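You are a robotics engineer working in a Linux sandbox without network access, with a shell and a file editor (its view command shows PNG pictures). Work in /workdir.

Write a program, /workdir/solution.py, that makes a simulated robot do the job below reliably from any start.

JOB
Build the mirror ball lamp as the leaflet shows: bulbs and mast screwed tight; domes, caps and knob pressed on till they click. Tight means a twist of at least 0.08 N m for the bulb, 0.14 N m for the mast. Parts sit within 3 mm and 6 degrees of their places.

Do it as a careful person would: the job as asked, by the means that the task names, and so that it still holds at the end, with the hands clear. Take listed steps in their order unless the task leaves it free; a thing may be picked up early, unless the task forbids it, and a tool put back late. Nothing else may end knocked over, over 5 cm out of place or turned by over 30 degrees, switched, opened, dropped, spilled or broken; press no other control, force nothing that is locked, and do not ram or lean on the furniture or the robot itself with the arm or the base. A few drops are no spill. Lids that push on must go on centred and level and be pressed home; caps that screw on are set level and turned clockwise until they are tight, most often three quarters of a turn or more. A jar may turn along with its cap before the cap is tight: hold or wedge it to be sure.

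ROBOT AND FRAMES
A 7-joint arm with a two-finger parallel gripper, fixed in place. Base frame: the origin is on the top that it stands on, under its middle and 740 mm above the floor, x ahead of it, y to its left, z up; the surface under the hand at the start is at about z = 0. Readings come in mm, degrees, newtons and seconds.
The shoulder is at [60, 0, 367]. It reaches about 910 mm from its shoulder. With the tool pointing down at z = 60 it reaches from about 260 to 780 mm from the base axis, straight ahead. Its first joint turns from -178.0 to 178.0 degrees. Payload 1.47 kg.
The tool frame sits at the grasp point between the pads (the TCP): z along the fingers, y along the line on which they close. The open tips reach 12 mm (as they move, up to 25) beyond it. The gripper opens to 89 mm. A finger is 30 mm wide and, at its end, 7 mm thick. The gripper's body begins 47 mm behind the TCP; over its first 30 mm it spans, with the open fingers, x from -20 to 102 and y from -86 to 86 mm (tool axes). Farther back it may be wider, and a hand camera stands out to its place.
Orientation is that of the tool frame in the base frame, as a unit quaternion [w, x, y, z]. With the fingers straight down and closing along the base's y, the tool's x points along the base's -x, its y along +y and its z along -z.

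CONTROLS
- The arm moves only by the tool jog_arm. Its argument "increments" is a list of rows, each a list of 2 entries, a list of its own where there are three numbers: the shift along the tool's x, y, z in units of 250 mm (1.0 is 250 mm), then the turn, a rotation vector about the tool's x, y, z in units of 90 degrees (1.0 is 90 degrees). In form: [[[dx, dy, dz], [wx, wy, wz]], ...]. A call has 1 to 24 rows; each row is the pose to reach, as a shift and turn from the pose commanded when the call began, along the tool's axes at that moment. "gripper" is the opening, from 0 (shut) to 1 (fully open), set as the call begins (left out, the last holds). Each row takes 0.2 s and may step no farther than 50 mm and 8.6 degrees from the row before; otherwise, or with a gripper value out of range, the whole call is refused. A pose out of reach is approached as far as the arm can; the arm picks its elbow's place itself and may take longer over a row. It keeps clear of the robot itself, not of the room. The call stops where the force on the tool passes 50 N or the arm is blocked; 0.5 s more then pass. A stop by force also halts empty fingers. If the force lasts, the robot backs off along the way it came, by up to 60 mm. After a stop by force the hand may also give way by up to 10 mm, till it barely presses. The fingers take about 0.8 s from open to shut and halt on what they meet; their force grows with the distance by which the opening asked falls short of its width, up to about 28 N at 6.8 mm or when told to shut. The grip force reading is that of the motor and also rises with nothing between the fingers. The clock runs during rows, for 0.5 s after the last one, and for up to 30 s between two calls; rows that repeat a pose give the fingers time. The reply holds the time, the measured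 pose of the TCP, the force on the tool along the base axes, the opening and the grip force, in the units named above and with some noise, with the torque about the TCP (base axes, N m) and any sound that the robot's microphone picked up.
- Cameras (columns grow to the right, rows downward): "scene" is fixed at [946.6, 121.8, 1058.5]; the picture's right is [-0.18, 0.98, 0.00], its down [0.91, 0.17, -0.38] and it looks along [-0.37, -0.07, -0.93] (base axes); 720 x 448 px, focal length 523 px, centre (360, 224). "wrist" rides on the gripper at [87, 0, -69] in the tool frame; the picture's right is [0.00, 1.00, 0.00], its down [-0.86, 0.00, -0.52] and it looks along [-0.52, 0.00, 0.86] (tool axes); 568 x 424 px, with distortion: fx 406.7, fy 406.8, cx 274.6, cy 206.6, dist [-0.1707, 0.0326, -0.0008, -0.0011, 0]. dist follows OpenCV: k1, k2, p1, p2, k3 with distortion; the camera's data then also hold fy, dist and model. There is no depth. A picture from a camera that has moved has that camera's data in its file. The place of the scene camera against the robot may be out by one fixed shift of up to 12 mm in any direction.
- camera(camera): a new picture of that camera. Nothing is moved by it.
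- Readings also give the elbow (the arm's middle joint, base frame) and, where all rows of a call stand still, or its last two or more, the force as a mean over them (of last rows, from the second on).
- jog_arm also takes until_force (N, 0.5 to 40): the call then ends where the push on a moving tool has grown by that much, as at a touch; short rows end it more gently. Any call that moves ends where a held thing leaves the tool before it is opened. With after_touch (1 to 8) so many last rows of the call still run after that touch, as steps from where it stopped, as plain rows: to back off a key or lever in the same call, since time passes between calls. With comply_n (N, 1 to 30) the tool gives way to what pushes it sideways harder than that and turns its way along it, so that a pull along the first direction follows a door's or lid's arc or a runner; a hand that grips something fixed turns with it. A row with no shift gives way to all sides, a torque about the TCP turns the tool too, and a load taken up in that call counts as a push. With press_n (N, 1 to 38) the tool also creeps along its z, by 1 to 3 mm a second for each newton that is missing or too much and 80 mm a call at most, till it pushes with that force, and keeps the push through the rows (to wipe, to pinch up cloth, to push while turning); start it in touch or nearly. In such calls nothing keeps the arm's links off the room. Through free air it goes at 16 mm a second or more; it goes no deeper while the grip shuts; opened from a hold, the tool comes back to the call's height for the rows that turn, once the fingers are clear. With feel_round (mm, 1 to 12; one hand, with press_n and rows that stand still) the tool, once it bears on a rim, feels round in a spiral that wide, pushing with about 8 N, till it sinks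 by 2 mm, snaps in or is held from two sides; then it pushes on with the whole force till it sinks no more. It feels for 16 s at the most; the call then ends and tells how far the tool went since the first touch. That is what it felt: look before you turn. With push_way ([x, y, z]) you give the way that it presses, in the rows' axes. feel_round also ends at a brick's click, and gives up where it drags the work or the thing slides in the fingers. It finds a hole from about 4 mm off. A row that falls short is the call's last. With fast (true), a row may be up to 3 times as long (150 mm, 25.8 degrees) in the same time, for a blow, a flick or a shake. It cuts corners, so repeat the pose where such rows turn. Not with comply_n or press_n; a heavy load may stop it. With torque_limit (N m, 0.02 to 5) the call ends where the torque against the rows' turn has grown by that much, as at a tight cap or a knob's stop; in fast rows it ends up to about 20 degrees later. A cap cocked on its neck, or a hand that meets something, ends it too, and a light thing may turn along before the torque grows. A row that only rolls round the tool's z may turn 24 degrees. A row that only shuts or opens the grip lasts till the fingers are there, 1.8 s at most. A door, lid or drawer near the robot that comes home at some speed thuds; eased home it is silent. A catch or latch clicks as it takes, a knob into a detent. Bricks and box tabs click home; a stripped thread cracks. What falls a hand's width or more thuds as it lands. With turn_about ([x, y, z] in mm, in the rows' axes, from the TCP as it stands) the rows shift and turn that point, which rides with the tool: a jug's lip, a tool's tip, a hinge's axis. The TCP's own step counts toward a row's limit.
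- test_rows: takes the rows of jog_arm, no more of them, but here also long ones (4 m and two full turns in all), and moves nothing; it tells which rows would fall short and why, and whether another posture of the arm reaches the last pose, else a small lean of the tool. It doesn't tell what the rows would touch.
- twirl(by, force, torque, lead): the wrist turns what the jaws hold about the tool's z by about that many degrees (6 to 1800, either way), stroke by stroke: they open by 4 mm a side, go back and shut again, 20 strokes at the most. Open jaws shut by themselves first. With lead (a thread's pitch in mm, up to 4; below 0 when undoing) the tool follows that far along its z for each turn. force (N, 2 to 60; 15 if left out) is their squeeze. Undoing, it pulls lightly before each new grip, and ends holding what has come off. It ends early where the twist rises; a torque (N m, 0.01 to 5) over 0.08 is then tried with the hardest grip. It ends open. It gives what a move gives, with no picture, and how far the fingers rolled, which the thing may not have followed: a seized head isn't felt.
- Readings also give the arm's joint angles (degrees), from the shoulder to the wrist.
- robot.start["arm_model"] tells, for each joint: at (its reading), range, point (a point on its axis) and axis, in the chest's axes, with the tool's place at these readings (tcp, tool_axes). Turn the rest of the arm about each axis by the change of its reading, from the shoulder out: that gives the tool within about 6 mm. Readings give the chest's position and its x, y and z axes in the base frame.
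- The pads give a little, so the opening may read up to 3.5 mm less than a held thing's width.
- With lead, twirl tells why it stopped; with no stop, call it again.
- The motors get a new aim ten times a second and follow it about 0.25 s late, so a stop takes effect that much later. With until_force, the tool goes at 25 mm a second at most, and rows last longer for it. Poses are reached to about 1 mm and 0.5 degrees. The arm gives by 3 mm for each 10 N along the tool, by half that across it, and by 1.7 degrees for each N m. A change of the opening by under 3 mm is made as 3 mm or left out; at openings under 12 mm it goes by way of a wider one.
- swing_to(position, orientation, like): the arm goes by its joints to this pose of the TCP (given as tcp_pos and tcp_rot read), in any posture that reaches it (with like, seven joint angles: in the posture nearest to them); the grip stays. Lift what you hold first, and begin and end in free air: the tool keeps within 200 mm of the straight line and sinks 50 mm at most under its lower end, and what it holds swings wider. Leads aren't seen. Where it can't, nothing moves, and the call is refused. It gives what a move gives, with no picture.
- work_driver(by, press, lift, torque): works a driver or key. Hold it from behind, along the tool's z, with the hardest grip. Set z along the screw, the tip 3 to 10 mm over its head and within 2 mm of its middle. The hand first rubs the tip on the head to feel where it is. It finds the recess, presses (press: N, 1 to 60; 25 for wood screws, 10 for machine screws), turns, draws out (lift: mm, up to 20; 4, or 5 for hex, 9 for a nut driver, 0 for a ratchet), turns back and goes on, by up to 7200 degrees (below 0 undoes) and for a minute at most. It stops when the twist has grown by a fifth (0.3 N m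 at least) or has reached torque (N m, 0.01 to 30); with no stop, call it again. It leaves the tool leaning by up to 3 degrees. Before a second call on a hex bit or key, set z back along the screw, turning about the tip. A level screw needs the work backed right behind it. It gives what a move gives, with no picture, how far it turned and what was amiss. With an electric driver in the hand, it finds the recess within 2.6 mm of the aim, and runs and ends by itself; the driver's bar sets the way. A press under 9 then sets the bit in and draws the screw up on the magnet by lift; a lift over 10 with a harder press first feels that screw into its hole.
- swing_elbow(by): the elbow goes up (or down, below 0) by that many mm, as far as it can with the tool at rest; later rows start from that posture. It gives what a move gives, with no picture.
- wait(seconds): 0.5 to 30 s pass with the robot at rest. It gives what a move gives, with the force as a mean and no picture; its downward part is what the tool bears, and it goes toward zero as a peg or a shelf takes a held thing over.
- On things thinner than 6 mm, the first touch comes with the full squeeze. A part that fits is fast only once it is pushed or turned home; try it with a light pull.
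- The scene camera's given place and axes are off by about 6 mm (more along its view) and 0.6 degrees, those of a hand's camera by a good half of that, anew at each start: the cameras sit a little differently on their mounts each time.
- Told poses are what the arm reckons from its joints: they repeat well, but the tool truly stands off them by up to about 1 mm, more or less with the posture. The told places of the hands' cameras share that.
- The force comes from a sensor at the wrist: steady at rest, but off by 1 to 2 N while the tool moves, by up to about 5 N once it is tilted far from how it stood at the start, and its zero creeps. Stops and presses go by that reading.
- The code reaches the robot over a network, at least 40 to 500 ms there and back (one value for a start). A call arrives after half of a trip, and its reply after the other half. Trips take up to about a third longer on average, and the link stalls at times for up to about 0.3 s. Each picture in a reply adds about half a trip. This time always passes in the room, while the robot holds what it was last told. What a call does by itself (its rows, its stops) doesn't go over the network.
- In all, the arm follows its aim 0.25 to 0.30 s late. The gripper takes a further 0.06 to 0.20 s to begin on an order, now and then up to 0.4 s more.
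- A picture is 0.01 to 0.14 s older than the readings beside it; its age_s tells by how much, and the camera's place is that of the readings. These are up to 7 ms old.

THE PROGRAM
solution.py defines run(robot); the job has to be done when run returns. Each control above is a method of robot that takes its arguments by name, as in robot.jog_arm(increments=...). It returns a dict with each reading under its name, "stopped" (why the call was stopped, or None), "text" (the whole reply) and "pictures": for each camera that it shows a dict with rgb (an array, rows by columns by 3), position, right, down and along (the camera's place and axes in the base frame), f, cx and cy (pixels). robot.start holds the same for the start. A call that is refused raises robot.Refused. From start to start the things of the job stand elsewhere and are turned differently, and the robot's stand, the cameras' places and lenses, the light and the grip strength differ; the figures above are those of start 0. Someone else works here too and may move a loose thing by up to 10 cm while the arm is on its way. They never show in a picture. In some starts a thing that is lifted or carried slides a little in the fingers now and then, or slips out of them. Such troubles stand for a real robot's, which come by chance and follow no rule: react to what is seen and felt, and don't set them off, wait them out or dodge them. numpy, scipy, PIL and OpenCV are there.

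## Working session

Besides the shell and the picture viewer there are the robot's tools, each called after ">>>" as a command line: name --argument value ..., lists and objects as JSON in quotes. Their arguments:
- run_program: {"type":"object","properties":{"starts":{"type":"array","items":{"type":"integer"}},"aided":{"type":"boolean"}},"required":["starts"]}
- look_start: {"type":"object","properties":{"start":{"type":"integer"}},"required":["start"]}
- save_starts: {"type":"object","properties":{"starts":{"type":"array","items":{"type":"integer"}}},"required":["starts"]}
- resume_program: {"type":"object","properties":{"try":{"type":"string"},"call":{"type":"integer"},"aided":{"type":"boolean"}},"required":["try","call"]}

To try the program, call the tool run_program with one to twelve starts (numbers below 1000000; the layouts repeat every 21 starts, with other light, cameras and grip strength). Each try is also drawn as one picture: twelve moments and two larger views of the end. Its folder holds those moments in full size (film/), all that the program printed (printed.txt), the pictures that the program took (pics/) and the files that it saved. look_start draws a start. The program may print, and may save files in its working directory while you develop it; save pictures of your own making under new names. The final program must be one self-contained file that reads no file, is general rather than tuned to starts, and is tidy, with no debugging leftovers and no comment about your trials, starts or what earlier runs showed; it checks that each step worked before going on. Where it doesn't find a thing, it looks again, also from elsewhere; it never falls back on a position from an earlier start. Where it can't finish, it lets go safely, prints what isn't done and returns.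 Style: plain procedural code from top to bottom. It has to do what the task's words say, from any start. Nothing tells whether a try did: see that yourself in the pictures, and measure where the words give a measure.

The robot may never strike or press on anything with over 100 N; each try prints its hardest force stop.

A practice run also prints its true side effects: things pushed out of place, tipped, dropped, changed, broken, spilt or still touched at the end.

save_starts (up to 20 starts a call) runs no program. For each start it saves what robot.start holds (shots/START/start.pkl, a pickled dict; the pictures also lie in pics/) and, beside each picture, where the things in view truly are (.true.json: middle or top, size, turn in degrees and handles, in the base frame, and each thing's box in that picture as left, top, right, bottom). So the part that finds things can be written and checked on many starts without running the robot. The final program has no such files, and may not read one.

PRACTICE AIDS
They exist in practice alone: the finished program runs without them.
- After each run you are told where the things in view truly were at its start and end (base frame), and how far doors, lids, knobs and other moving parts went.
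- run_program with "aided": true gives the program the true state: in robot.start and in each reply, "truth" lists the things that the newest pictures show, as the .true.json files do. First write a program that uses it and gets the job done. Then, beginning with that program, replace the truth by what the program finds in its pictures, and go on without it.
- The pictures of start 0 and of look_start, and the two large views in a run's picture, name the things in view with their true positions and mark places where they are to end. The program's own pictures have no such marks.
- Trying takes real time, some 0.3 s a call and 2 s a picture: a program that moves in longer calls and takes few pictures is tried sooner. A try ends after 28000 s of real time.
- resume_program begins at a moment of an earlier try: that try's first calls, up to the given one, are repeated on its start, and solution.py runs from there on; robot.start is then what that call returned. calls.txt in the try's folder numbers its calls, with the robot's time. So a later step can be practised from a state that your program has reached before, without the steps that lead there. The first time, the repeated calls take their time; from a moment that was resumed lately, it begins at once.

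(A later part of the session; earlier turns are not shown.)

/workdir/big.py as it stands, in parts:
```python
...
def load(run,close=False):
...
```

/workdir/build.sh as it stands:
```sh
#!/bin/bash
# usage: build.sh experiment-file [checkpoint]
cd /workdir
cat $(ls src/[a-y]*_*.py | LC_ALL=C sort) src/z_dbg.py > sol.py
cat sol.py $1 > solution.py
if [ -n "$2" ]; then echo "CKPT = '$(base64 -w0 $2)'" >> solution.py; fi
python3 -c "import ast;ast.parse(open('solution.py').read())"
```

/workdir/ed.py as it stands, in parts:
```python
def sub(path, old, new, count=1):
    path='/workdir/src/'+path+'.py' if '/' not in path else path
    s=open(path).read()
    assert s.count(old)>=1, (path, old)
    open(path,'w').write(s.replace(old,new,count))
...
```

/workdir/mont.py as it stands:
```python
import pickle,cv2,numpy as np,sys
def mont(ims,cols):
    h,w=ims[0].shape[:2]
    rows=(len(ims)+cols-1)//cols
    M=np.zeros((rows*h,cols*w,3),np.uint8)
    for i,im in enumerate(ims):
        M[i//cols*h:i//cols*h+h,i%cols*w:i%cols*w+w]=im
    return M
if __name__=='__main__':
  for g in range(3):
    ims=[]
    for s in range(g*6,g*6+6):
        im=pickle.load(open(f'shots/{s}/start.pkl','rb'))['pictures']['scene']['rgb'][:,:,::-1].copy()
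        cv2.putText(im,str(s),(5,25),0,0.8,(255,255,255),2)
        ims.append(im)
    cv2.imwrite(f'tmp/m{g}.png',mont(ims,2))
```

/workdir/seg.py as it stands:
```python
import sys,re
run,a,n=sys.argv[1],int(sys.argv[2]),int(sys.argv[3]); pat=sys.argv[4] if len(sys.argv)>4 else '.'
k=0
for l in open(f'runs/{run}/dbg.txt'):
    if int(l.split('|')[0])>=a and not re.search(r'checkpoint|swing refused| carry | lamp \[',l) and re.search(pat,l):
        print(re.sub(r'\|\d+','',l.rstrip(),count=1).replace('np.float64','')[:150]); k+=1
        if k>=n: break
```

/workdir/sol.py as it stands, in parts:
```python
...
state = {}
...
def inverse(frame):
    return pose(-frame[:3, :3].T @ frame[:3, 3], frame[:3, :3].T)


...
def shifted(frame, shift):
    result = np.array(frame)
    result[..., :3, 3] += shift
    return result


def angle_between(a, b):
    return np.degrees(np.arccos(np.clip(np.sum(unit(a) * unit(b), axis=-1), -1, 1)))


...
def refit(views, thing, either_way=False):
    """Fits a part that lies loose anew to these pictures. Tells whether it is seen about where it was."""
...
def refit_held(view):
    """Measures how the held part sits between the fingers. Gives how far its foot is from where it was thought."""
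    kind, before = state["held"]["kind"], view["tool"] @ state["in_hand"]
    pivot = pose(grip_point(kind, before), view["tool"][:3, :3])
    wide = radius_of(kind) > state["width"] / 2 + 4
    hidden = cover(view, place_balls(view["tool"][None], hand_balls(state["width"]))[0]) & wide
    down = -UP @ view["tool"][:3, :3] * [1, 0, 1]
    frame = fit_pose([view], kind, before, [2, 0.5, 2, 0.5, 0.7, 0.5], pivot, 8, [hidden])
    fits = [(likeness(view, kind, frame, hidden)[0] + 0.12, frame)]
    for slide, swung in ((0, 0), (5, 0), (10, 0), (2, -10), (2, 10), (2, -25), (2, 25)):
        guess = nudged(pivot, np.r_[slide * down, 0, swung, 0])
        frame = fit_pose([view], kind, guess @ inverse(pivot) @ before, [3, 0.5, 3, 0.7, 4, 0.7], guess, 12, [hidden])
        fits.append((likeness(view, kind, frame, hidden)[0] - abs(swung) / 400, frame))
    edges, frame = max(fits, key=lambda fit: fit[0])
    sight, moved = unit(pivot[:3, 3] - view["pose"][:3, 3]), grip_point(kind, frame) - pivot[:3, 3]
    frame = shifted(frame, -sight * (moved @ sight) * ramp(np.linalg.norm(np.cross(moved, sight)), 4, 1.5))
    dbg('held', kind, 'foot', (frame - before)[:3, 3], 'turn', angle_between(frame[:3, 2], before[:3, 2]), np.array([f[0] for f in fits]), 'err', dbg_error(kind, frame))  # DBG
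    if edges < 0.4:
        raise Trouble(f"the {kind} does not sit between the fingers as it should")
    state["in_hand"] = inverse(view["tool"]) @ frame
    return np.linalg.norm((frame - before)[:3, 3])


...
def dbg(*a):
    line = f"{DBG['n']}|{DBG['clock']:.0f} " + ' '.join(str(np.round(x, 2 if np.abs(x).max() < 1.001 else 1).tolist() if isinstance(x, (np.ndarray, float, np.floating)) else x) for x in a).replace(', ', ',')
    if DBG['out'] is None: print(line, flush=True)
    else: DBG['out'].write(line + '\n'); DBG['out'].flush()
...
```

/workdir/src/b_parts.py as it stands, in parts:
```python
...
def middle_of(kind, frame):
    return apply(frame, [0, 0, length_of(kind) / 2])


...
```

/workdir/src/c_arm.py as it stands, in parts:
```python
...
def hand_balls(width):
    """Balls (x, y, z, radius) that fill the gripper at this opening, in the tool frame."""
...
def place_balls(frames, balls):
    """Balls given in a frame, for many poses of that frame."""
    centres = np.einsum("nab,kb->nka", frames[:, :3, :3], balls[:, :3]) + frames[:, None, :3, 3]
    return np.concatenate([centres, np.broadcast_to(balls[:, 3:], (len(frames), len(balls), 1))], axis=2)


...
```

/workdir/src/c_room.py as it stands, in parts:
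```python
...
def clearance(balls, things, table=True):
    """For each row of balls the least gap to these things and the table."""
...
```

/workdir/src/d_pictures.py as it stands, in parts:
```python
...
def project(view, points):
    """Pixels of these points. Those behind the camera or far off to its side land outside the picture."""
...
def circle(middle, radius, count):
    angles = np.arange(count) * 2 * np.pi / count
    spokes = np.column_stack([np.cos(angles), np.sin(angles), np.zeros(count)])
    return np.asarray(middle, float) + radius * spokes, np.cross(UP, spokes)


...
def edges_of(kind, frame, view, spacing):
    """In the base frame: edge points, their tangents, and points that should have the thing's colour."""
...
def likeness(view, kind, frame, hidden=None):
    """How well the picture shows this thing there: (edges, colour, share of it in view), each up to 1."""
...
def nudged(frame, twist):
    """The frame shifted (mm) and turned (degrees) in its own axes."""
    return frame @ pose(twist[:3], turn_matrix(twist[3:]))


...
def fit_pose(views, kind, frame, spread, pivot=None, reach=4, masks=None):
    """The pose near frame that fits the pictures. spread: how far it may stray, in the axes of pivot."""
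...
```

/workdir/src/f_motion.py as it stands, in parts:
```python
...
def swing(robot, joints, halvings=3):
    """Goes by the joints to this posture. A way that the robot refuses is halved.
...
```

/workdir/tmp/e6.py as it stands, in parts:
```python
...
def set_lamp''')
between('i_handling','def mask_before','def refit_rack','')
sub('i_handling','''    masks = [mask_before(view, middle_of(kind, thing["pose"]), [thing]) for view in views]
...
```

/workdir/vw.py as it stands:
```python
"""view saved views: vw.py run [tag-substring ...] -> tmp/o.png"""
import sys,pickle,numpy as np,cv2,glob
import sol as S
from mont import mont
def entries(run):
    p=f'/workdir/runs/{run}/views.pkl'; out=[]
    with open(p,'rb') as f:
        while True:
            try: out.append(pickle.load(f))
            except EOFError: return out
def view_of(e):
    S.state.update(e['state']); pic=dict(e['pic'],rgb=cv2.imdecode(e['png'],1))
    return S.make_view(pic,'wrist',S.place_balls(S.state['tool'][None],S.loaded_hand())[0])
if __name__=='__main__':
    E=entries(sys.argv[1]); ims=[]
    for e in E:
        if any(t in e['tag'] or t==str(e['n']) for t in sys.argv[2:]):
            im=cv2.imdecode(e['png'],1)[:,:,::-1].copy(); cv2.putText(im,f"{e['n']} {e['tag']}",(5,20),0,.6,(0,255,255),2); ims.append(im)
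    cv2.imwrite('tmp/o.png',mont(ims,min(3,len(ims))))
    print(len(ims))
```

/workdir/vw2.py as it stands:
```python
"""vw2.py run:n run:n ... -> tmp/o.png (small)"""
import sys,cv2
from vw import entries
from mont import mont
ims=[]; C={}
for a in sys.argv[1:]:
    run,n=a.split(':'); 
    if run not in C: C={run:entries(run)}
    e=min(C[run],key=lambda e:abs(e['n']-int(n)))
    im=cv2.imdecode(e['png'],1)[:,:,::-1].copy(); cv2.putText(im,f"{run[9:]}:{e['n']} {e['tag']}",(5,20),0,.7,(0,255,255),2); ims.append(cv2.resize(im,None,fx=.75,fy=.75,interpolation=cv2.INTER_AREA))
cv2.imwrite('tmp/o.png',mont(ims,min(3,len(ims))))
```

```bash
cd /workdir; cat > tmp/t_bulbtruth.py <<'E'
import glob,re,sys,pickle
import numpy as np, sol as S
from vw import entries
rows=[]
for d in sorted(glob.glob('runs/0*_start*')):
    try: txt=open(d+'/dbg.txt').read()
    except: continue
    if not re.search(r'held bulb.*err \[',txt): continue
    try: E=entries(d[5:])
    except Exception as x: continue
    last=None
    for e in E:
        st=e['state']
        if e['tag'] in('hover bulb',) and st.get('held') and st['held']['kind']=='bulb' and e['truth']:
            f=e['tool']@st['in_hand']; m=S.middle_of('bulb',f)
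            c=[t for t in e['truth'] if t['name']=='bulb']
            if not c: continue
            t=min(c,key=lambda t:np.linalg.norm(np.array(t['centre'])-m))
            dd=np.array(t['centre'])-m
            if np.linalg.norm(dd)>25: continue
            rows.append((d[5:],e['n'],t['tilt'],S.angle_between(f[:3,2],S.UP),np.linalg.norm(dd[:2]),dd[2]))
print(len(rows)); T=np.array([r[2] for r in rows]); print(np.bincount(np.minimum(T,15).astype(int)))
for r in rows:
    if r[2]>=4 or r[4]>3 or abs(r[5])>3: print(r[:3],np.round(r[3:],1))
pickle.dump(rows,open('tmp/bulbrows.pkl','wb'))
E
export PYTHONPATH=.:$PYTHONPATH; time python3 tmp/t_bulbtruth.py
```

```text
92
[ 3 36 14  2  2  2  0  1  0  0  0  3  3  0  0 26]
('022_start21', 221, 1) [ 0.3  1.6 -4.9]
('022_start21', 236, 12) [ 0.7  2.1 -5.1]
('022_start21', 259, 0) [ 0.   1.8 -4.9]
('022_start21', 262, 28) [28.6  1.4 -5. ]
('022_start21', 264, 28) [28.6  1.8 -5.6]
('022_start21', 267, 1) [ 0.6  2.1 -5.3]
('022_start21', 301, 2) [ 1.6  1.2 -3.9]
('022_start21', 337, 2) [ 1.6  1.3 -3.3]
('022_start21', 357, 11) [ 1.3  1.2 -4. ]
('022_start21', 383, 5) [ 1.   1.2 -4.3]
('022_start21', 405, 23) [ 1.   0.4 -4.5]
('022_start34', 222, 1) [ 0.2  2.  -4.6]
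('022_start34', 234, 12) [ 0.9  2.7 -5.3]
('022_start34', 261, 38) [38.   1.3 -2.4]
('022_start34', 263, 57) [56.6  1.5 -1.5]
('022_start34', 266, 36) [ 0.6  2.8 -1.2]
('022_start34', 295, 1) [ 0.1  2.2 -3.8]
('022_start34', 297, 39) [37.9  0.6 -3.6]
('022_start34', 299, 39) [38.   2.  -7.2]
('022_start34', 301, 1) [ 0.2  3.1 -7.6]
('022_start34', 303, 39) [38.1  2.6 -7.8]
('022_start34', 305, 39) [38.1  2.  -8.2]
('022_start34', 308, 1) [ 0.3  3.2 -7.7]
('022_start34', 310, 39) [ 38.1   4.8 -10.7]
('022_start34', 312, 39) [ 38.    5.  -11.2]
('022_start34', 315, 1) [  0.2   2.9 -11.4]
('022_start34', 317, 39) [ 38.2   4.7 -10. ]
('022_start34', 319, 39) [ 38.    5.3 -11.8]
('022_start34', 336, 1) [  0.2   0.9 -10.6]
('022_start34', 338, 39) [38.5  5.8 -8.8]
('022_start34', 340, 39) [38.6  5.5 -9.2]
('022_start34', 343, 1) [  0.2   0.9 -10.6]
('022_start34', 345, 39) [38.6  5.5 -8.3]
('022_start34', 347, 57) [56.7  8.8 -6.8]
('022_start34', 349, 39) [38.2  6.  -8.5]
('022_start38', 291, 1) [ 0.3  0.9 -3.5]
('022_start38', 301, 7) [ 0.3  2.6 -3.4]
('022_start38', 347, 0) [ 0.3  1.2 -4.5]
('022_start38', 358, 1) [ 0.4  0.3 -3.7]
('023_start43', 297, 5) [ 0.   0.6 -1.1]
('023_start45', 261, 12) [ 0.2  4.3 -0.8]
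('023_start45', 263, 34) [45.8  2.9 -2.5]
('023_start45', 265, 35) [45.9  2.1 -3.3]
('023_start45', 268, 11) [ 0.2  4.1 -0.7]
('023_start45', 271, 4) [ 0.1  2.1 -2.1]
('037_start1', 1210, 61) [59.8  0.5 -0.3]
('037_start10', 1342, 52) [50.2  0.9 -1. ]
('037_start10', 1372, 2) [ 0.3  2.7 -3.2]
('037_start10', 1375, 11) [ 0.1  2.5 -1.1]
('037_start16', 771, 19) [0.3 1.4 0.2]
('037_start4', 1790, 174) [ 0.2  1.5 20.2]
('037_start7', 768, 61) [60.1  1.1 -1.3]
('037_start7', 802, 2) [ 0.1  0.8 -4.7]
('037_start7', 838, 4) [ 0.2  1.5 -1.3]
real	0m3.646s
user	0m1.326s
sys	0m2.151s
```

```bash
cd /workdir; cat > tmp/t_bulbfit.py <<'E'
import pickle,sys,numpy as np, sol as S
from vw import entries, view_of
rows=pickle.load(open('tmp/bulbrows.pkl','rb'))
log=[]; S.dbg=lambda *a: log.append(a)
C={}
for r in rows:
    if r[3]>3 or r[2]<4: continue
    if r[0] not in C: C={r[0]:entries(r[0])}
    e=[e for e in C[r[0]] if e['n']==r[1]][0]
    try:
        v=view_of(e); f0=v['tool']@S.state['in_hand']; log.clear()
        S.refit_held(v)
    except Exception as x: print(r[:3],'X',repr(x)[:60])
    if log:
        a=log[-1]; g=S.inverse(f0)@v['tool']; sl=np.degrees(np.arctan2(-g[0,2],-g[2,2]))
        print(r[:3],'slant %.0f'%sl,'turn %.1f'%a[5],np.round(a[6],2))
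E
export PYTHONPATH=.:$PYTHONPATH; time python3 tmp/t_bulbfit.py; grep -h "===== bulb" runs/04[01]_*/dbg.txt runs/036_*/dbg.txt| grep -o "sl-\?[0-9]*" | sort | uniq -c
```

```text
('022_start21', 236, 12) slant 70 turn 1.8 [0.6  0.54 0.66 0.52 0.53 0.57 0.37 0.59]
('022_start21', 357, 11) slant 70 turn 0.1 [0.73 0.61 0.63 0.41 0.62 0.58 0.53 0.24]
('022_start21', 383, 5) slant 70 turn 0.0 [0.7  0.64 0.65 0.63 0.63 0.62 0.5  0.25]
('022_start21', 405, 23) slant 70 turn 26.3 [0.56 0.52 0.36 0.34 0.52 0.38 0.58 0.28]
('022_start34', 234, 12) slant 71 turn 24.2 [0.61 0.68 0.69 0.6  0.43 0.69 0.33 0.76]
('022_start34', 266, 36) slant 70 turn 8.7 [0.5  0.5  0.29 0.29 0.49 0.34 0.48 0.24]
('022_start38', 301, 7) slant 54 turn 8.4 [0.72 0.81 0.85 0.86 0.81 0.64 0.51 0.6 ]
('023_start43', 297, 5) slant 70 turn 0.3 [0.73 0.67 0.64 0.52 0.6  0.64 0.46 0.25]
('023_start45', 261, 12) slant 77 turn 7.7 [0.57 0.41 0.4  0.23 0.39 0.64 0.47 0.58]
('023_start45', 268, 11) slant 77 turn 7.0 [0.62 0.41 0.42 0.24 0.42 0.65 0.47 0.57]
('023_start45', 271, 4) slant 70 turn 0.1 [0.76 0.66 0.67 0.69 0.66 0.63 0.43 0.48]
('037_start10', 1375, 11) slant 73 turn 0.3 [0.72 0.67 0.68 0.47 0.43 0.67 0.51 0.61]
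('037_start16', 771, 19) slant 60 turn 21.2 [0.54 0.63 0.47 0.5  0.71 0.23 0.42 0.48]
('037_start4', 1790, 174) slant 60 turn 0.2 [0.76 0.63 0.65 0.58 0.51 0.69 0.52 0.23]
('037_start7', 838, 4) slant 70 turn 0.1 [0.82 0.66 0.79 0.79 0.76 0.74 0.41 0.53]
      2 sl-70
     37 sl60
     74 sl70
     19 sl80
     13 sl90
real	0m4.086s
user	0m3.166s
sys	0m0.992s
```

```bash
cd /workdir; export PYTHONPATH=.:$PYTHONPATH; cp -r src bak/src_041; python3 - <<'E'
from ed import *
sub('i_handling', '''    for slide, swung in ((0, 0), (5, 0), (10, 0), (2, -10), (2, 10), (2, -25), (2, 25)):
        guess = nudged(pivot, np.r_[slide * down, 0, swung, 0])
        frame = fit_pose([view], kind, guess @ inverse(pivot) @ before, [3, 0.5, 3, 0.7, 4, 0.7], guess, 12, [hidden])
        fits.append((likeness(view, kind, frame, hidden)[0] - abs(swung) / 400, frame))
''', '''    end_on = kind == "bulb"  # The camera looks nearly along a bulb, where its shading easily passes for a swing.
    for slide, swung in ((0, 0), (5, 0), (10, 0), (2, -10), (2, 10), (2, -25), (2, 25)):
        guess = nudged(pivot, np.r_[slide * down, 0, swung, 0])
        spread = [3, 0.5, 3, 0.7, 1 if end_on and not swung else 4, 0.7]
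        frame = fit_pose([view], kind, guess @ inverse(pivot) @ before, spread, guess, 12, [hidden])
        fits.append((likeness(view, kind, frame, hidden)[0] - abs(swung) / 400 - 0.1 * bool(end_on and swung), frame))
''')
E
cat ed.py | head -20; ./build.sh empty.py; cat > tmp/t_bulball.py <<'E'
import glob,sys,numpy as np, sol as S
from vw import entries, view_of
log=[]; S.dbg=lambda *a: log.append(a); n=0
for d in sorted(glob.glob('runs/036_start*')+glob.glob('runs/04*_start*')):
    prev=None
    for e in entries(d[5:]):
        if e['tag']!='hover bulb' or not e['state']['held'] or e['state']['held']['kind']!='bulb': prev=None; continue
        if prev is not None: continue
        prev=1; v=view_of(e); log.clear(); n+=1
        try: S.refit_held(v)
        except S.Trouble as t: print(d,t)
        a=log[-1]
        if a[5]>2.5 or np.linalg.norm(a[3])>3: print(d[5:],e['n'],np.round(a[3],1),'turn %.1f'%a[5],np.round(a[6],2))
print(n)
E
python3 tmp/t_bulball.py; python3 tmp/t_bulbfit.py
```

```text
def sub(path, old, new, count=1):
    path='/workdir/src/'+path+'.py' if '/' not in path else path
    s=open(path).read()
    assert s.count(old)>=1, (path, old)
    open(path,'w').write(s.replace(old,new,count))
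def between(path, a, b, new):
    path='/workdir/src/'+path+'.py' if '/' not in path else path
    s=open(path).read(); i=s.index(a); j=s.index(b,i+1) if b else len(s)
    open(path,'w').write(s[:i]+new+s[j:])
040_start138 302 [-1.  -3.7  2.4] turn 0.0 [0.5  0.62 0.5  0.55 0.51 0.16 0.32 0.3 ]
040_start138 359 [ 9.4 -8.9  3. ] turn 21.9 [0.48 0.42 0.33 0.39 0.48 0.14 0.46 0.38]
127
('022_start21', 236, 12) slant 70 turn 0.2 [0.6  0.52 0.63 0.65 0.43 0.47 0.27 0.49]
('022_start21', 357, 11) slant 70 turn 0.1 [0.73 0.61 0.48 0.29 0.52 0.48 0.43 0.14]
('022_start21', 383, 5) slant 70 turn 0.0 [0.7  0.59 0.6  0.47 0.53 0.52 0.4  0.15]
('022_start21', 405, 23) slant 70 turn 0.1 [0.56 0.45 0.3  0.34 0.42 0.28 0.48 0.18]
('022_start34', 234, 12) slant 71 turn 0.5 [0.61 0.62 0.68 0.69 0.33 0.59 0.23 0.66]
('022_start34', 266, 36) slant 70 turn 0.0 [0.5  0.36 0.21 0.28 0.39 0.24 0.38 0.14]
('022_start38', 301, 7) slant 54 turn 0.1 [0.72 0.81 0.83 0.32 0.71 0.54 0.41 0.5 ]
('023_start43', 297, 5) slant 70 turn 0.3 [0.73 0.58 0.58 0.58 0.5  0.54 0.36 0.15]
('023_start45', 261, 12) slant 77 turn 0.0 [0.57 0.45 0.45 0.22 0.29 0.54 0.37 0.48]
('023_start45', 268, 11) slant 77 turn 0.1 [0.62 0.44 0.5  0.19 0.32 0.55 0.37 0.47]
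('023_start45', 271, 4) slant 70 turn 0.1 [0.76 0.65 0.66 0.67 0.56 0.53 0.33 0.38]
('037_start10', 1375, 11) slant 73 turn 0.3 [0.72 0.68 0.69 0.3  0.33 0.57 0.41 0.51]
('037_start16', 771, 19) slant 60 turn 21.2 [0.54 0.46 0.45 0.43 0.61 0.13 0.32 0.38]
('037_start4', 1790, 174) slant 60 turn 0.2 [0.76 0.64 0.63 0.6  0.41 0.59 0.42 0.13]
('037_start7', 838, 4) slant 70 turn 0.1 [0.82 0.7  0.74 0.74 0.66 0.64 0.31 0.43]
```

```bash
cd /workdir; python3 seg.py 041_start160 258 75 | cut -c1-170 | grep -v "seated\|twirled\|fingers rolled"
```

```text
260 refit bulb [2.4,3.1,-0.0] turn 1.7 score 0.01 of 0.75 err -
265 refit bulb [0.3,2.2,-0.0] turn 11.4 score 0.08 of 0.75 err -
265 TROUBLE the bulb is not where it was
269 assign bulb [0.85] [154.0,-346.2,13.5] err -
273 close bulb 0.92 [153.8,-346.2,13.5] err -
273 found bulb 0.92 [153.8,-346.2,13.5] err -
273 ===== bulb c5.6/sl60/tilt30/o18 531.9
276 refit bulb [0.57,0.48,0.08] turn 0.7 score 0.87 of 0.75 err -
280 grip bulb 25.5 expected 25.6 F [0.2,0.2,0.9]
285 held bulb foot [-1.2,-0.1,0.3] turn 0.17 [0.84,0.79,0.8,0.73,0.73,0.75,0.47,0.48] err -
290    . z 105.8 F [0.0,-0.1,1.6] T [-0.11,-0.05,0.03] w 25.5 {'stopped': 'row 10: touch'}
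290 down [70.0,55.0,55.9] [-0.5,-0.3,0.7]
302 ===== bulb NONE 531.9
302 rearrange c10.3/sl80/tilt19/o5 (0,0,5,(25.6),0.0)
306 refit bulb [0.77,0.72,-0.02] turn 5.7 score 0.91 of 0.72 err -
309    . z 39.7 F [0.7,0.0,1.4] T [-0.01,0.1,0.03] w 30.4 {'stopped': 'row 7: touch'}
310 TROUBLE the fingers met something on their way to the part
314 assign bulb [0.75] [479.0,24.5,13.5] err -
318 close bulb 0.81 [478.9,25.6,13.5] err -
318 found bulb 0.81 [478.9,25.6,13.5] err -
318 ===== bulb NONE 531.9
318 rearrange c10.6/sl-110/tilt20/o5 (10,0,5,(25.6),0.0)
321 refit bulb [1.2,0.3,0.0] turn 0.89 score 0.81 of 0.75 err -
324    . z 39.1 F [0.9,0.5,1.1] T [-0.12,0.07,0.04] w 30.4 {'stopped': 'row 6: touch'}
325 TROUBLE the fingers met something on their way to the part
329 assign bulb [0.81] [527.5,68.8,13.5] err -
333 close bulb 0.9 [527.6,68.9,13.5] err -
333 found bulb 0.9 [527.6,68.9,13.5] err -
333 ===== bulb NONE 532.1
333 rearrange c10.9/sl-70/tilt21/o5 (10,0,5,(25.6),0.0)
336 refit bulb [0.04,-0.59,-0.03] turn 3.0 score 0.82 of 0.75 err -
340 grip bulb 25.5 expected 25.6 F [0.8,-0.1,0.7]
344 held bulb foot [2.6,1.1,-0.5] turn 0.14 [0.7,0.67,0.67,0.64,0.6,0.52,0.51,0.49] err -
347    . z 36.5 F [1.1,0.0,0.7] T [-0.01,0.15,0.04] w 25.2 {'stopped': 'row 16: touch'}
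347 put bulb [-0.99,0.16,-0.98] [0.1,0.2,0.2]
349 ===== bulb c5.3/sl70/tilt22/o18 532.1
352 refit bulb [-1.6,-0.7,-0.0] turn 2.0 score 0.87 of 0.75 err -
356 grip bulb 25.5 expected 25.6 F [0.8,-0.1,0.1]
361 held bulb foot [-0.88,0.49,0.37] turn 0.12 [0.73,0.61,0.63,0.63,0.63,0.61,0.45,0.24] err -
364    . z 103.2 F [0.4,-0.3,1.5] T [-0.08,0.06,0.13] w 25.5 {'stopped': 'row 10: touch'}
364 down [69.9,-55.0,57.1] [-0.7,-0.3,1.3]
378 ===== bulb NONE 532.1
378 rearrange c10.6/sl90/tilt40/o14 (8,2.5,14,57.8,0.0)
382 refit bulb [0.25,0.03,-0.01] turn 1.7 score 0.86 of 0.75 err -
387    . z 40.3 F [0.5,-0.6,2.6] T [-0.01,0.03,0.08] w 71.6 {'stopped': 'row 7: touch'}
388 TROUBLE the fingers met something on their way to the part
392 assign bulb [0.77] [528.2,68.9,13.5] err -
397 close bulb 0.89 [527.6,68.6,13.5] err -
397 found bulb 0.89 [527.6,68.6,13.5] err -
397 ===== bulb NONE 532.0
397 rearrange c9.8/sl90/tilt30/o14 (8,0,14,57.8,0.0)
401 refit bulb [0.41,0.05,0.03] turn 3.8 score 0.74 of 0.75 err -
405    . z 39.6 F [0.3,-0.3,2.9] T [0.07,0.04,0.1] w 71.6 {'stopped': 'row 6: touch'}
406 TROUBLE the fingers met something on their way to the part
410 assign bulb [0.83] [528.2,69.0,13.5] err -
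415 close bulb 0.89 [528.1,69.1,13.5] err -
415 found bulb 0.89 [528.1,69.1,13.5] err -
415 ===== bulb NONE 532.6
415 rearrange c10.4/sl-110/tilt22/o5 (0,0,5,(25.6),0.0)
418 refit bulb [0.62,-0.13,0.06] turn 1.5 score 0.86 of 0.75 err -
422    . z 39.9 F [-0.2,-0.2,2.0] T [-0.02,0.03,-0.02] w 30.4 {'stopped': 'row 7: touch'}
423 TROUBLE the fingers met something on their way to the part
427 assign bulb [0.82] [527.6,68.8,13.5] err -
432 close bulb 0.92 [527.6,68.8,13.5] err -
432 found bulb 0.92 [527.6,68.8,13.5] err -
432 ===== bulb NONE 532.1
432 rearrange c11.2/sl90/tilt11/o5 (8,2.5,5,57.8,0.0)
```

```bash
cd /workdir; export PYTHONPATH=.:$PYTHONPATH; python3 seg.py 041_start160 432 32 | cut -c1-170 | grep -v "seated\|twirled\|fingers rolled"; python3 vw2.py 041_start160:306 041_start160:318 041_start160:321 041_start160:382 041_start160:401 041_start160:418
```

```text
432 close bulb 0.92 [527.6,68.8,13.5] err -
432 found bulb 0.92 [527.6,68.8,13.5] err -
432 ===== bulb NONE 532.1
432 rearrange c11.2/sl90/tilt11/o5 (8,2.5,5,57.8,0.0)
436 refit bulb [0.65,0.19,0.03] turn 4.0 score 0.86 of 0.75 err -
441 grip bulb 58.0 expected 57.8 F [0.5,-0.2,0.8]
445 held bulb foot [-0.8,0.7,1.0] turn 0.0 [0.46,0.31,0.1,0.11,0.29,0.3,0.26,0.27] err -
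448    . z 31.6 F [0.5,0.0,1.5] T [0.04,0.06,0.01] w 58.0 {'stopped': 'row 15: touch'}
448 put bulb [-0.24,-0.51,0.68] [-0.2,0.2,0.7]
450 ===== bulb c5.5/sl70/tilt22/o18 394.3
453 refit bulb [-1.4,4.6,-0.0] turn 9.6 score 0.25 of 0.75 err -
457 refit bulb [1.8,-1.3,0.0] turn 7.3 score 0.08 of 0.75 err -
457 TROUBLE the bulb is not where it was
461 assign bulb [0.86] [155.2,-350.9,13.5] err -
465 close bulb 0.9 [155.2,-351.3,13.5] err -
465 found bulb 0.9 [155.2,-351.3,13.5] err -
465 ===== bulb c5.5/sl70/tilt21/o18 384.0
468 refit bulb [0.78,0.26,0.07] turn 0.75 score 0.93 of 0.75 err -
474 grip bulb 25.5 expected 25.6 F [0.0,0.0,1.0]
478 held bulb foot [-0.86,0.04,0.37] turn 0.08 [0.67,0.62,0.63,0.63,0.6,0.57,0.43,0.22] err -
481    . z 101.8 F [0.3,0.0,1.5] T [0.0,-0.1,0.04] w 25.5 {'stopped': 'row 11: touch'}
481 down [-70.3,-54.8,55.7] [0.0,0.1,0.7]
492 near collar 797.4
492 rearrange c3.6/sl10/tilt10/o18 True
496 refit collar [0.17,-0.24,0.01] turn 0.02 score 0.91 of 0.75 err -
500 grip collar 31.3 expected 32.0 F [0.3,-0.4,1.1]
505 held collar foot [0.6,1.2,-1.0] turn 0.42 [1.0,0.9,0.9,0.5,0.9,0.9,0.7,0.8] err -
508    . z 28.8 F [0.2,-0.3,1.0] T [0.05,0.06,0.02] w 31.3 {'stopped': 'row 16: touch'}
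```

View /workdir/tmp/o.png

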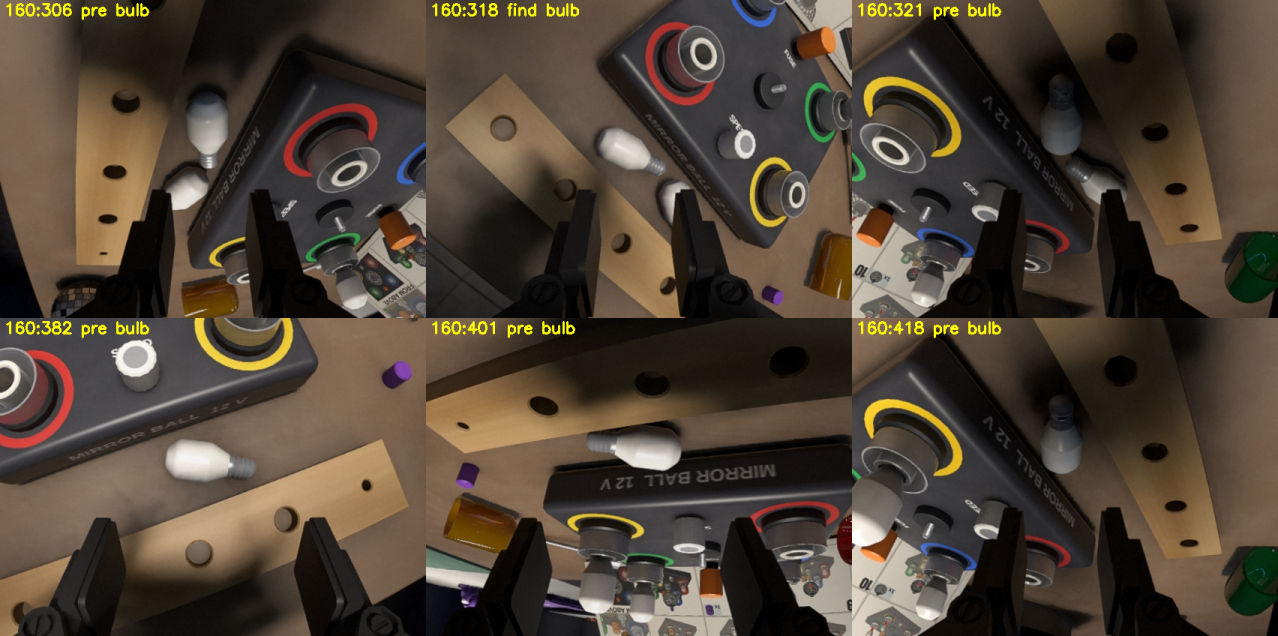

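```bash
cd /workdir; export PYTHONPATH=.:$PYTHONPATH; cat > tmp/t_rackov.py <<'E'
import sys,cv2,numpy as np, sol as S
from vw import entries, view_of
from mont import mont
ims=[];C={}
for a in sys.argv[1:]:
    run,n=a.split(':')
    if run not in C: C={run:entries(run)}
    e=min(C[run],key=lambda e:abs(e['n']-int(n)))
    v=view_of(e); im=cv2.imdecode(e['png'],1)[:,:,::-1].copy()
    r=S.state['rack']['pose']; print(a,r[:3,3].round(1),np.degrees(np.arctan2(r[1,0],r[0,0])).round(2), np.round(S.likeness(v,'rack',r),2))
    for k in ('rack','lamp'):
        for p in S.project(v,S.edges_of(k,S.state[k]['pose'],v,2)[0]): cv2.circle(im,tuple(np.rint(np.clip(p,-9,999)).astype(int)),1,(0,255,0),-1)
    ims.append(im)
cv2.imwrite('tmp/o.png',mont(ims,2))
E
python3 tmp/t_rackov.py 041_start160:306 041_start160:318 041_start160:382 041_start160:418; grep -n " rack" runs/041_start160/dbg.txt | head; cat src/c_room.py | sed -n 1,108p
```

```text
041_start160:306 [ 6.29e+02  9.89e+01 -6.00e-01] 44.92 [0.71 0.77 0.76]
041_start160:318 [ 6.29e+02  9.89e+01 -6.00e-01] 44.92 [0.8  0.79 0.75]
041_start160:382 [ 6.29e+02  9.89e+01 -6.00e-01] 44.92 [0.82 0.74 0.66]
041_start160:418 [ 6.29e+02  9.89e+01 -6.00e-01] 44.92 [0.83 0.58 0.86]
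4:28|45 big rack [628.3,99.0] 0.83 1.3
19:31|78 rack [0.59,0.01,-0.12] [0.9,0.71,0.56]
# ---------------------------------------------------------------- the room: how far things are from the robot

FAR = 80.0  # Distances beyond this are not told apart.
LAMP_POSTS = [(spot, radius, top) for spot in SOCKETS.values() for radius, top in ((11, SOCKET_TOP), (22, 48))]
LAMP_POSTS += [(HOLDER, 8, 55), (SHAFT, 3, 55), (STUD, 3, 60), (STUD, 16, 48)]


def outside(beyond):
    """The distance to a solid, from how far a point lies beyond each of its faces."""
    return np.linalg.norm(np.maximum(beyond, 0), axis=-1) + np.minimum(beyond.max(axis=-1), 0)


def to_box(points, middle, half):
    return outside(np.abs(points - middle) - half)


def to_post(points, spot, radius, top):
    return outside(np.column_stack([np.linalg.norm(points[:, :2] - spot, axis=1) - radius, points[:, 2] - top]))


def distance_to(kind, points):
    """From points in a thing's own frame to its surface; below 0 inside."""
    if kind == "lamp":
        plate = to_box(points, (0, 0, 0), (*PLATE_HALF, PLATE_TOP))
        return np.min([plate] + [to_post(points, *post) for post in LAMP_POSTS], axis=0)
    if kind == "rack":
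        return to_box(points, (RACK_MIDDLE, 0, 0), (*RACK_HALF, RACK_TOP))
    if kind == "leaflet":
        face = points @ unit([0, -LEAFLET_TOP, LEAFLET_BACK])
        return np.maximum(to_box(points, (0, 100, 0), (LEAFLET_HALF_WIDTH, 100, LEAFLET_TOP)), face) - 3
    corners = np.array([(0, 0)] + PARTS[kind]["outline"] + [(0, length_of(kind))], float)
    spots, sides = np.column_stack([np.hypot(points[:, 0], points[:, 1]), points[:, 2]]), np.diff(corners, axis=0)
    offsets = spots[:, None] - corners[:-1]
    along = np.clip((offsets * sides).sum(axis=2) / (sides ** 2).sum(axis=1), 0, 1)
    distance = np.linalg.norm(offsets - along[..., None] * sides, axis=2).min(axis=1)
    return np.where(spots[:, 0] < radius_of(kind, spots[:, 1]), -distance, distance)


def bounds_of(kind):
    """A ball round the thing, in its own frame."""
    if kind in PARTS:
        return np.array([0, 0, length_of(kind) / 2]), np.hypot(length_of(kind) / 2, radius_of(kind))
    return {"lamp": ([0, 0, 20], 150), "rack": ([RACK_MIDDLE, 0, 0], 146), "leaflet": ([0, 100, 130], 270)}[kind]


def part_balls(kind):
    """Balls along a part's axis that fill it, in its own frame."""
    heights = np.linspace(0.5, length_of(kind) - 0.5, int(length_of(kind) / 9) + 2)
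    radii = radius_of(kind, heights)
    if kind == "ball":
        return np.array([(0, 0, 38, 39), (0, 0, 82, 12)], float)
    inset = np.minimum(0.6 * radii, length_of(kind) / 2)
    return np.column_stack([0 * heights, 0 * heights, np.clip(heights, inset, length_of(kind) - inset), radii])


def obstacles(skip=()):
    return [thing for thing in state["things"] if thing["pose"] is not None and thing is not state["held"]
            and not any(thing is other for other in skip)]


def clearance(balls, things, table=True):
    """For each row of balls the least gap to these things and the table."""
    centres, radii = balls[..., :3].reshape(-1, 3), balls[..., 3].ravel()
    gaps = np.minimum(centres[:, 2] - radii, FAR) if table else np.full(len(radii), FAR)
    for thing in things:
        middle, size = bounds_of(thing["kind"])
        near = np.linalg.norm(centres - apply(thing["pose"], middle), axis=1) - size - radii < gaps
        local = apply(inverse(thing["pose"]), centres[near])
        gaps[near] = np.minimum(gaps[near], distance_to(thing["kind"], local) - radii[near])
    return gaps.reshape(balls.shape[:-1]).min(axis=-1)


def stand_clearance(balls):
    """The same for the robot's own stand and column."""
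    centres = balls[..., :3].reshape(-1, 3)
    distance = np.min([to_box(centres, (*STAND_MIDDLE, 80), (*STAND_HALF, 21)), to_post(centres, (0, 0), 102, 70),
                       to_post(centres, (0, 0), 85, 450), to_post(centres, STAND_POLE, 30, 2000)], axis=0)
    return (distance.reshape(balls.shape[:-1]) - balls[..., 3]).min(axis=-1)


def loaded_hand():
    """Balls that fill the hand and what it holds, in the tool frame."""
    balls = hand_balls(state["width"])
    if state["held"]:
        balls = np.vstack([balls, place_balls(state["in_hand"][None], part_balls(state["held"]["kind"]))[0]])
    return balls


def arm_clearance(joints, things):
    """How free the arm is of these things and the table. It keeps farther off its own column and the pole."""
    balls = arm_balls(joints)
    pole = np.linalg.norm(balls[..., :2] - STAND_POLE, axis=2) - balls[..., 3]
    forearm = balls[:, state["link_balls"][:, 0] > 4]
    return np.min([clearance(balls, things), pole.min(axis=1) - 62, stand_clearance(forearm) - 32], axis=0)


def posture_clearance(joints):
    """How free the whole robot stands at these joint angles. Until the leaflet is found, it may be anywhere."""
    hand = place_balls(tool_poses(joints), loaded_hand())
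    pole = np.linalg.norm(hand[..., :2] - STAND_POLE, axis=2) - hand[..., 3]
    gaps = np.min([clearance(hand, obstacles()), stand_clearance(hand), pole.min(axis=1) - 65,
                   arm_clearance(joints, obstacles())], axis=0)
    if state["leaflet"]["pose"] is None:
        balls = np.concatenate([hand, arm_balls(joints)], axis=1)
        gaps = np.minimum(gaps, (balls[..., 2] - balls[..., 3]).min(axis=1) - LEAFLET_TOP)
    return gaps
```

View /workdir/tmp/o.png

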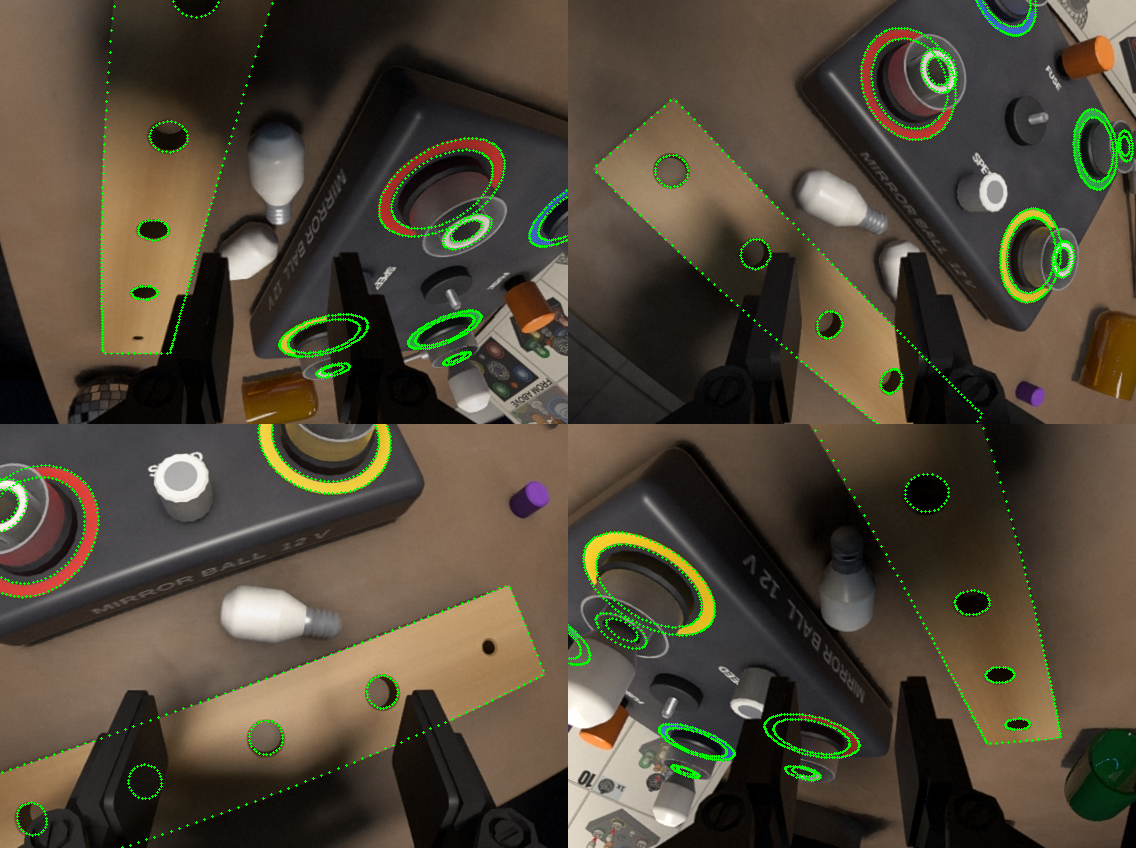

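```bash
cd /workdir; export PYTHONPATH=.:$PYTHONPATH; cat src/ib_raking.py | sed -n 1,75p; sed -n '/^def tip_depth/,/^def place_balls/p' src/c_arm.py; cat > tmp/t_tight.py <<'E'
import sys,numpy as np, sol as S
from vw import entries, view_of
S.dbg=lambda *a:None
E=entries('041_start160')
for n in (306,321,336,382,401,418,436):
    e=[e for e in E if e['n']==n][0]; v=view_of(e)
    tool=S.state['tool']; c=tool[:3,3]+80*tool[:3,2]
    t=min([t for t in S.state['things'] if t['kind']=='bulb' and t['pose'] is not None],key=lambda t:np.linalg.norm(S.middle_of('bulb',t['pose'])-c))
    planned=S.shifted(tool,80*tool[:3,2]); g=S.inverse(t['pose'])@planned
    S.refit([v],t); new=t['pose']@g
    out=[]
    for T in (planned,new):
        out.append([round(float(min(S.clearance(S.place_balls(S.shifted(T,-b*T[:3,2])[None],S.hand_balls(S.state['width'])),[o],table=False)[0] for b in (0,3,6,10))),1) for o in (S.state['rack'],S.state['lamp'],t)])
    print(n,'target z %.1f'%new[2,3],out)
E
python3 tmp/t_tight.py
```

```text
# ---------------------------------------------------------------- making parts easier to take

EASY = 12.0  # A part whose best grasp costs more than this is first moved to a better place.
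# Distances from the base's axis: up to which a part has room to roll and still be reached,
# up to which the fingers get round it with ease, and from which they no longer do at all.
AT_HAND, WITHIN_REACH, OUT_OF_REACH = 780.0, 850.0, 925.0


def distance_out(thing):
    return np.linalg.norm(middle_of(thing["kind"], thing["pose"])[:2])


def cheapest(plans):
    """The first plan that is plainly good, or else the best of them all."""
    best = NO_PLAN
    for plan in plans:
        best = min(best, plan, key=lambda candidate: candidate["cost"])
        if best["cost"] < 8:
            break
    return best


def righted_places(thing):
    """Places at which a part stands; for one that is upside down, places close above which it is let go on its side."""
    return places_on_table(thing, 90) if thing["pose"][2, 2] > -0.7 else shifted(places_on_table(thing, 0), UP * 5)


def rearrange(robot, things, limit, easy=EASY):
    """Moves one of these parts to a free spot, turning it toward upright if it can. Tells whether there was a way."""
    plan = cheapest(plan_grasp(thing, righted_places(thing), LIFT, grip) for thing in things
                    if "mouth" in PARTS[thing["kind"]] for grip in grip_zones(thing))
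    if plan["cost"] > easy:
        plan = min(plan, cheapest(plan_pinch(thing) for thing in things), key=lambda candidate: candidate["cost"])
    dbg('rearrange', plan_text(plan), 'places' in plan or DBG.get('pinch'))  # DBG
    if plan["cost"] >= limit:
        return False
    take(robot, plan)
    put_down(robot, plan["places"]) if "places" in plan else put_aside(robot)
    return True


def take_rake(robot, mast):
    """Takes the mast by its nut, with its rod pointing ahead of the fingers."""
    grips, slants, costs = grips_of("mast", MAST_NUT)
    ahead = np.isin(np.abs(slants), (130, 140, 150))
    for _ in range(3):
        if mast["pose"] is None:
            find_part(robot, mast)
        plans = rate_grasps(mast, grips[ahead], grip_width("mast", MAST_NUT))
        totals = costs[ahead] + [plan["cost"] for plan in plans]
        dbg('rake', plan_text(plans[totals.argmin()]), totals.min())  # DBG
        if np.isfinite(totals.min()):
            return take(robot, plans[totals.argmin()])
        plan = plan_pinch(mast)
        if plan is NO_PLAN:
            break
        take(robot, plan)
        places = places_on_table(mast, resting_rises("mast", False)[0])
        put_down(robot, places[angle_between(places[:, :3, 2], places[:, :3, 3]) < 100])
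    raise Trouble("there is no way to take the mast as a rake")


def sweeps(thing):
    """Poses of the mast with its rod low behind a part, and for each the way in which it sweeps the part nearer."""
    middle = middle_of(thing["kind"], thing["pose"]) * [1, 1, 0]
    body = place_balls(thing["pose"][None], part_balls(thing["kind"]))[0]
    places, ways = [], []
    for side, yaw, dip in itertools.product((-1, 1), range(12, 80, 6), (10, 18, 26)):
        along = turn(UP, side * yaw) @ unit(middle)
        way, axis = side * np.cross(UP, along), unit(along - UP * np.tan(np.radians(dip)))
        tip = middle + along * (24 - dip / 3) + UP * 5 - way * (((middle - body[:, :3]) @ way + body[:, 3]).max() + 12)
        places.append(pose(tip - axis * length_of("mast"), axes_from(axis)))
        ways.append(way)
    return spun(places, 10), np.repeat(ways, 36, axis=0)

def tip_depth(width):
    """How far the finger tips reach beyond the TCP at this opening."""
    return np.sqrt(55 ** 2 - (width / 2 - 9) ** 2) - 29.9


def hand_balls(width):
    """Balls (x, y, z, radius) that fill the gripper at this opening, in the tool frame."""
    tip, half = tip_depth(width), width / 2
    finger = [(x, half + 3.7, tip - 3.7, 3.9) for x in (-11.5, -6, 0, 6, 11.5)]
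    finger += [(x, half + 4.2, tip - 11, 4.6) for x in (-11, -4, 4, 11)]
    finger += [(x, half + 6.5, tip - depth, 7) for x in (-9, 0, 9) for depth in (21, 32)]
    finger += [(x, half + 9, tip - 47, 11) for x in (-5, 5)]
    finger += [(0, half + 22, tip - 60, 11), (0, half + 31, tip - 78, 12), (0, half / 2 + 38, -82, 12)]
    body = [(0, y, -68, 23) for y in (9, 30)] + [(x, y, -95, 25) for x in (-5, 5) for y in (10, 28)]
    body += [(0, 13, -127, 37), (0, 44, -166, 13)] + [(-44, 7, z, 14) for z in (-92, -112)]
    one_side = np.array(finger + body, float)
    camera = [(92, 0, -79, 20), (68, 0, -100, 11), (50, 0, -113, 11)]
    return np.vstack([one_side, one_side * [1, -1, 1, 1], camera])


def place_balls(frames, balls):
306 target z 35.7 [[0.2, 2.5, 1.5], [0.4, 2.0, 2.2]]
321 target z 35.7 [[0.7, 1.5, 1.9], [0.1, 2.1, 2.0]]
336 target z 36.9 [[1.2, 1.4, 0.9], [0.3, 2.3, 0.5]]
382 target z 32.9 [[0.8, 1.3, 6.3], [-0.2, 1.4, 6.4]]
401 target z 31.0 [[0.4, 0.9, 6.7], [-1.5, 0.8, 6.3]]
418 target z 34.8 [[0.6, 1.1, 2.0], [0.2, 1.4, 2.1]]
436 target z 32.3 [[1.6, 1.0, 1.9], [0.4, 1.1, 1.6]]
```

```bash
cd /workdir; export PYTHONPATH=.:$PYTHONPATH; python3 seg.py 041_start156 492 48 | cut -c1-170 | grep -v "seated\|twirled\|fingers rolled"; python3 - <<'E'
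from vw import entries
print([(e['n'],e['tag']) for e in entries('041_start156') if 470<e['n']<560])
E
```

```text
493 pull -0.03 [2.1,0.8,-4.6] fast True
503 refit green dome [0.19,-0.3,-0.07] turn 0.62 score 0.81 of 0.63 err -
503 ===== green dome c6.5/sl60/tilt30/o18 288.4
507 refit green dome [0.17,0.18,-0.04] turn 0.24 score 0.81 of 0.63 err -
511 grip green dome 50.4 expected 50.0 F [0.1,0.4,0.0]
534 TROUBLE the green dome can't be brought over its place
537 held green dome foot [0.1,-0.5,-3.2] turn 1.8 [0.35,0.37,0.27,0.31,0.26,0.24,0.23,0.07] err -
539    . z 84.1 F [-1.1,0.4,0.3] T [-0.06,-0.02,-0.03] w 49.7 {'stopped': 'row 5: touch'}
540    . z 84.1 F [-0.8,1.0,0.4] T [-0.1,-0.02,-0.01] w 49.7 {'stopped': 'row 3: touch'}
540 put green dome [0.2,-0.2,49.6] [-0.4,0.9,1.0]
546 assign green dome [0.39] [438.1,-193.2,37.4] err -
550 close green dome 0.41 [438.4,-193.4,37.3] err -
557 assign green dome [0.09] [491.1,159.1,77.7] err -
575 assign green dome [0.41] [438.3,-193.1,37.4] err -
579 close green dome 0.53 [438.2,-193.3,37.3] err -
579 found green dome 0.53 [438.2,-193.3,37.3] err -
579 ===== green dome NONE 478.9
579 rearrange c4.5/sl-120/tilt60/o18 True
583 refit green dome [0.52,0.55,-0.03] turn 0.19 score 0.54 of 0.53 err -
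590 grip green dome 50.4 expected 50.0 F [-0.9,0.3,-0.2]
595 held green dome foot [-0.63,0.0,0.1] turn 0.12 [1.0,0.9,0.6,0.3,0.5,0.4,0.2,0.1] err -
598    . z 34.4 F [-0.4,0.6,-0.3] T [-0.03,-0.03,-0.04] w 50.4 {'stopped': 'row 17: touch'}
598 put green dome [0.4,-0.4,-5.7] [-0.3,0.2,0.3]
600 ===== green dome c7.1/sl-50/tilt40/o18 450.0
604 refit green dome [-1.3,-0.2,-5.2] turn 0.16 score 0.94 of 0.53 err -
611 grip green dome 50.4 expected 50.0 F [0.4,0.1,-0.3]
615 held green dome foot [-0.2,-0.6,-1.3] turn 0.37 [1.0,0.9,0.9,0.4,0.9,0.9,0.8,0.4] err -
621    . z 95.8 F [-1.0,0.4,-1.0] T [-0.1,0.06,0.11] w 50.4 {'stopped': 'row 20: touch'}
627 down [69.0,55.0,40.5] [-0.6,0.3,0.2]
628    . z 91.1 F [-4.2,-2.2,15.3] T [-0.12,0.27,0.07] w 50.4 {'heard': 'snap'}
628 press 15 [68.4,55.0,39.3] [-3.9,-2.6,15.9]
632 pull 0.08 [2.1,1.0,-4.0] fast True
642 refit yellow dome [0.11,0.5,-0.17] turn 0.41 score 0.91 of 0.69 err -
642 ===== yellow dome c7.1/sl60/tilt30/o18 578.8
647 refit yellow dome [0.09,-0.28,0.06] turn 0.28 score 0.69 of 0.69 err -
654 grip yellow dome 50.4 expected 50.0 F [-0.2,0.4,-0.2]
660 held yellow dome foot [-0.1,0.46,0.04] turn 0.55 [0.9,0.83,0.84,0.51,0.83,0.6,0.53,0.28] err -
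666    . z 96.5 F [-0.4,1.0,0.0] T [0.08,0.07,-0.01] w 50.4 {'stopped': 'row 19: touch'}
666 down [71.2,-54.2,49.0] [0.0,0.3,0.7]
667    . z 95.4 F [-1.7,2.4,-1.7] T [0.08,0.02,-0.05] w 50.4 {'stopped': 'row 2: touch'}
672 down [71.1,-53.2,45.0] [-1.5,1.5,1.0]
673    . z 91.5 F [-1.1,1.2,1.5] T [0.1,0.13,0.03] w 50.4 {'stopped': 'row 3: touch'}
673 down [71.3,-53.3,44.0] [-0.7,0.5,2.2]
674    . z 91.4 F [-1.3,1.0,2.3] T [0.07,0.1,0.0] w 50.4 {'stopped': 'row 3: touch'}
674 down [71.2,-53.4,43.9] [-0.9,0.3,3.0]
680 pull 3.9 [-0.7,0.6,-0.3] fast False
[(476, 'hover blue dome'), (497, 'after blue dome'), (501, 'ends green dome'), (503, 'ends green dome'), (507, 'pre green dome'), (516, 'hover green dome'), (518, 'hover green dome'), (520, 'hover green dome'), (522, 'hover green dome'), (524, 'hover green dome'), (526, 'hover green dome'), (528, 'hover green dome'), (530, 'hover green dome'), (532, 'hover green dome'), (534, 'hover green dome'), (537, 'put green dome'), (544, 'put green dome'), (546, 'put green dome'), (548, 'find green dome'), (550, 'find green dome'), (552, 'find green dome'), (554, 'find green dome'), (557, 'find green dome'), (559, 'find green dome')]
```

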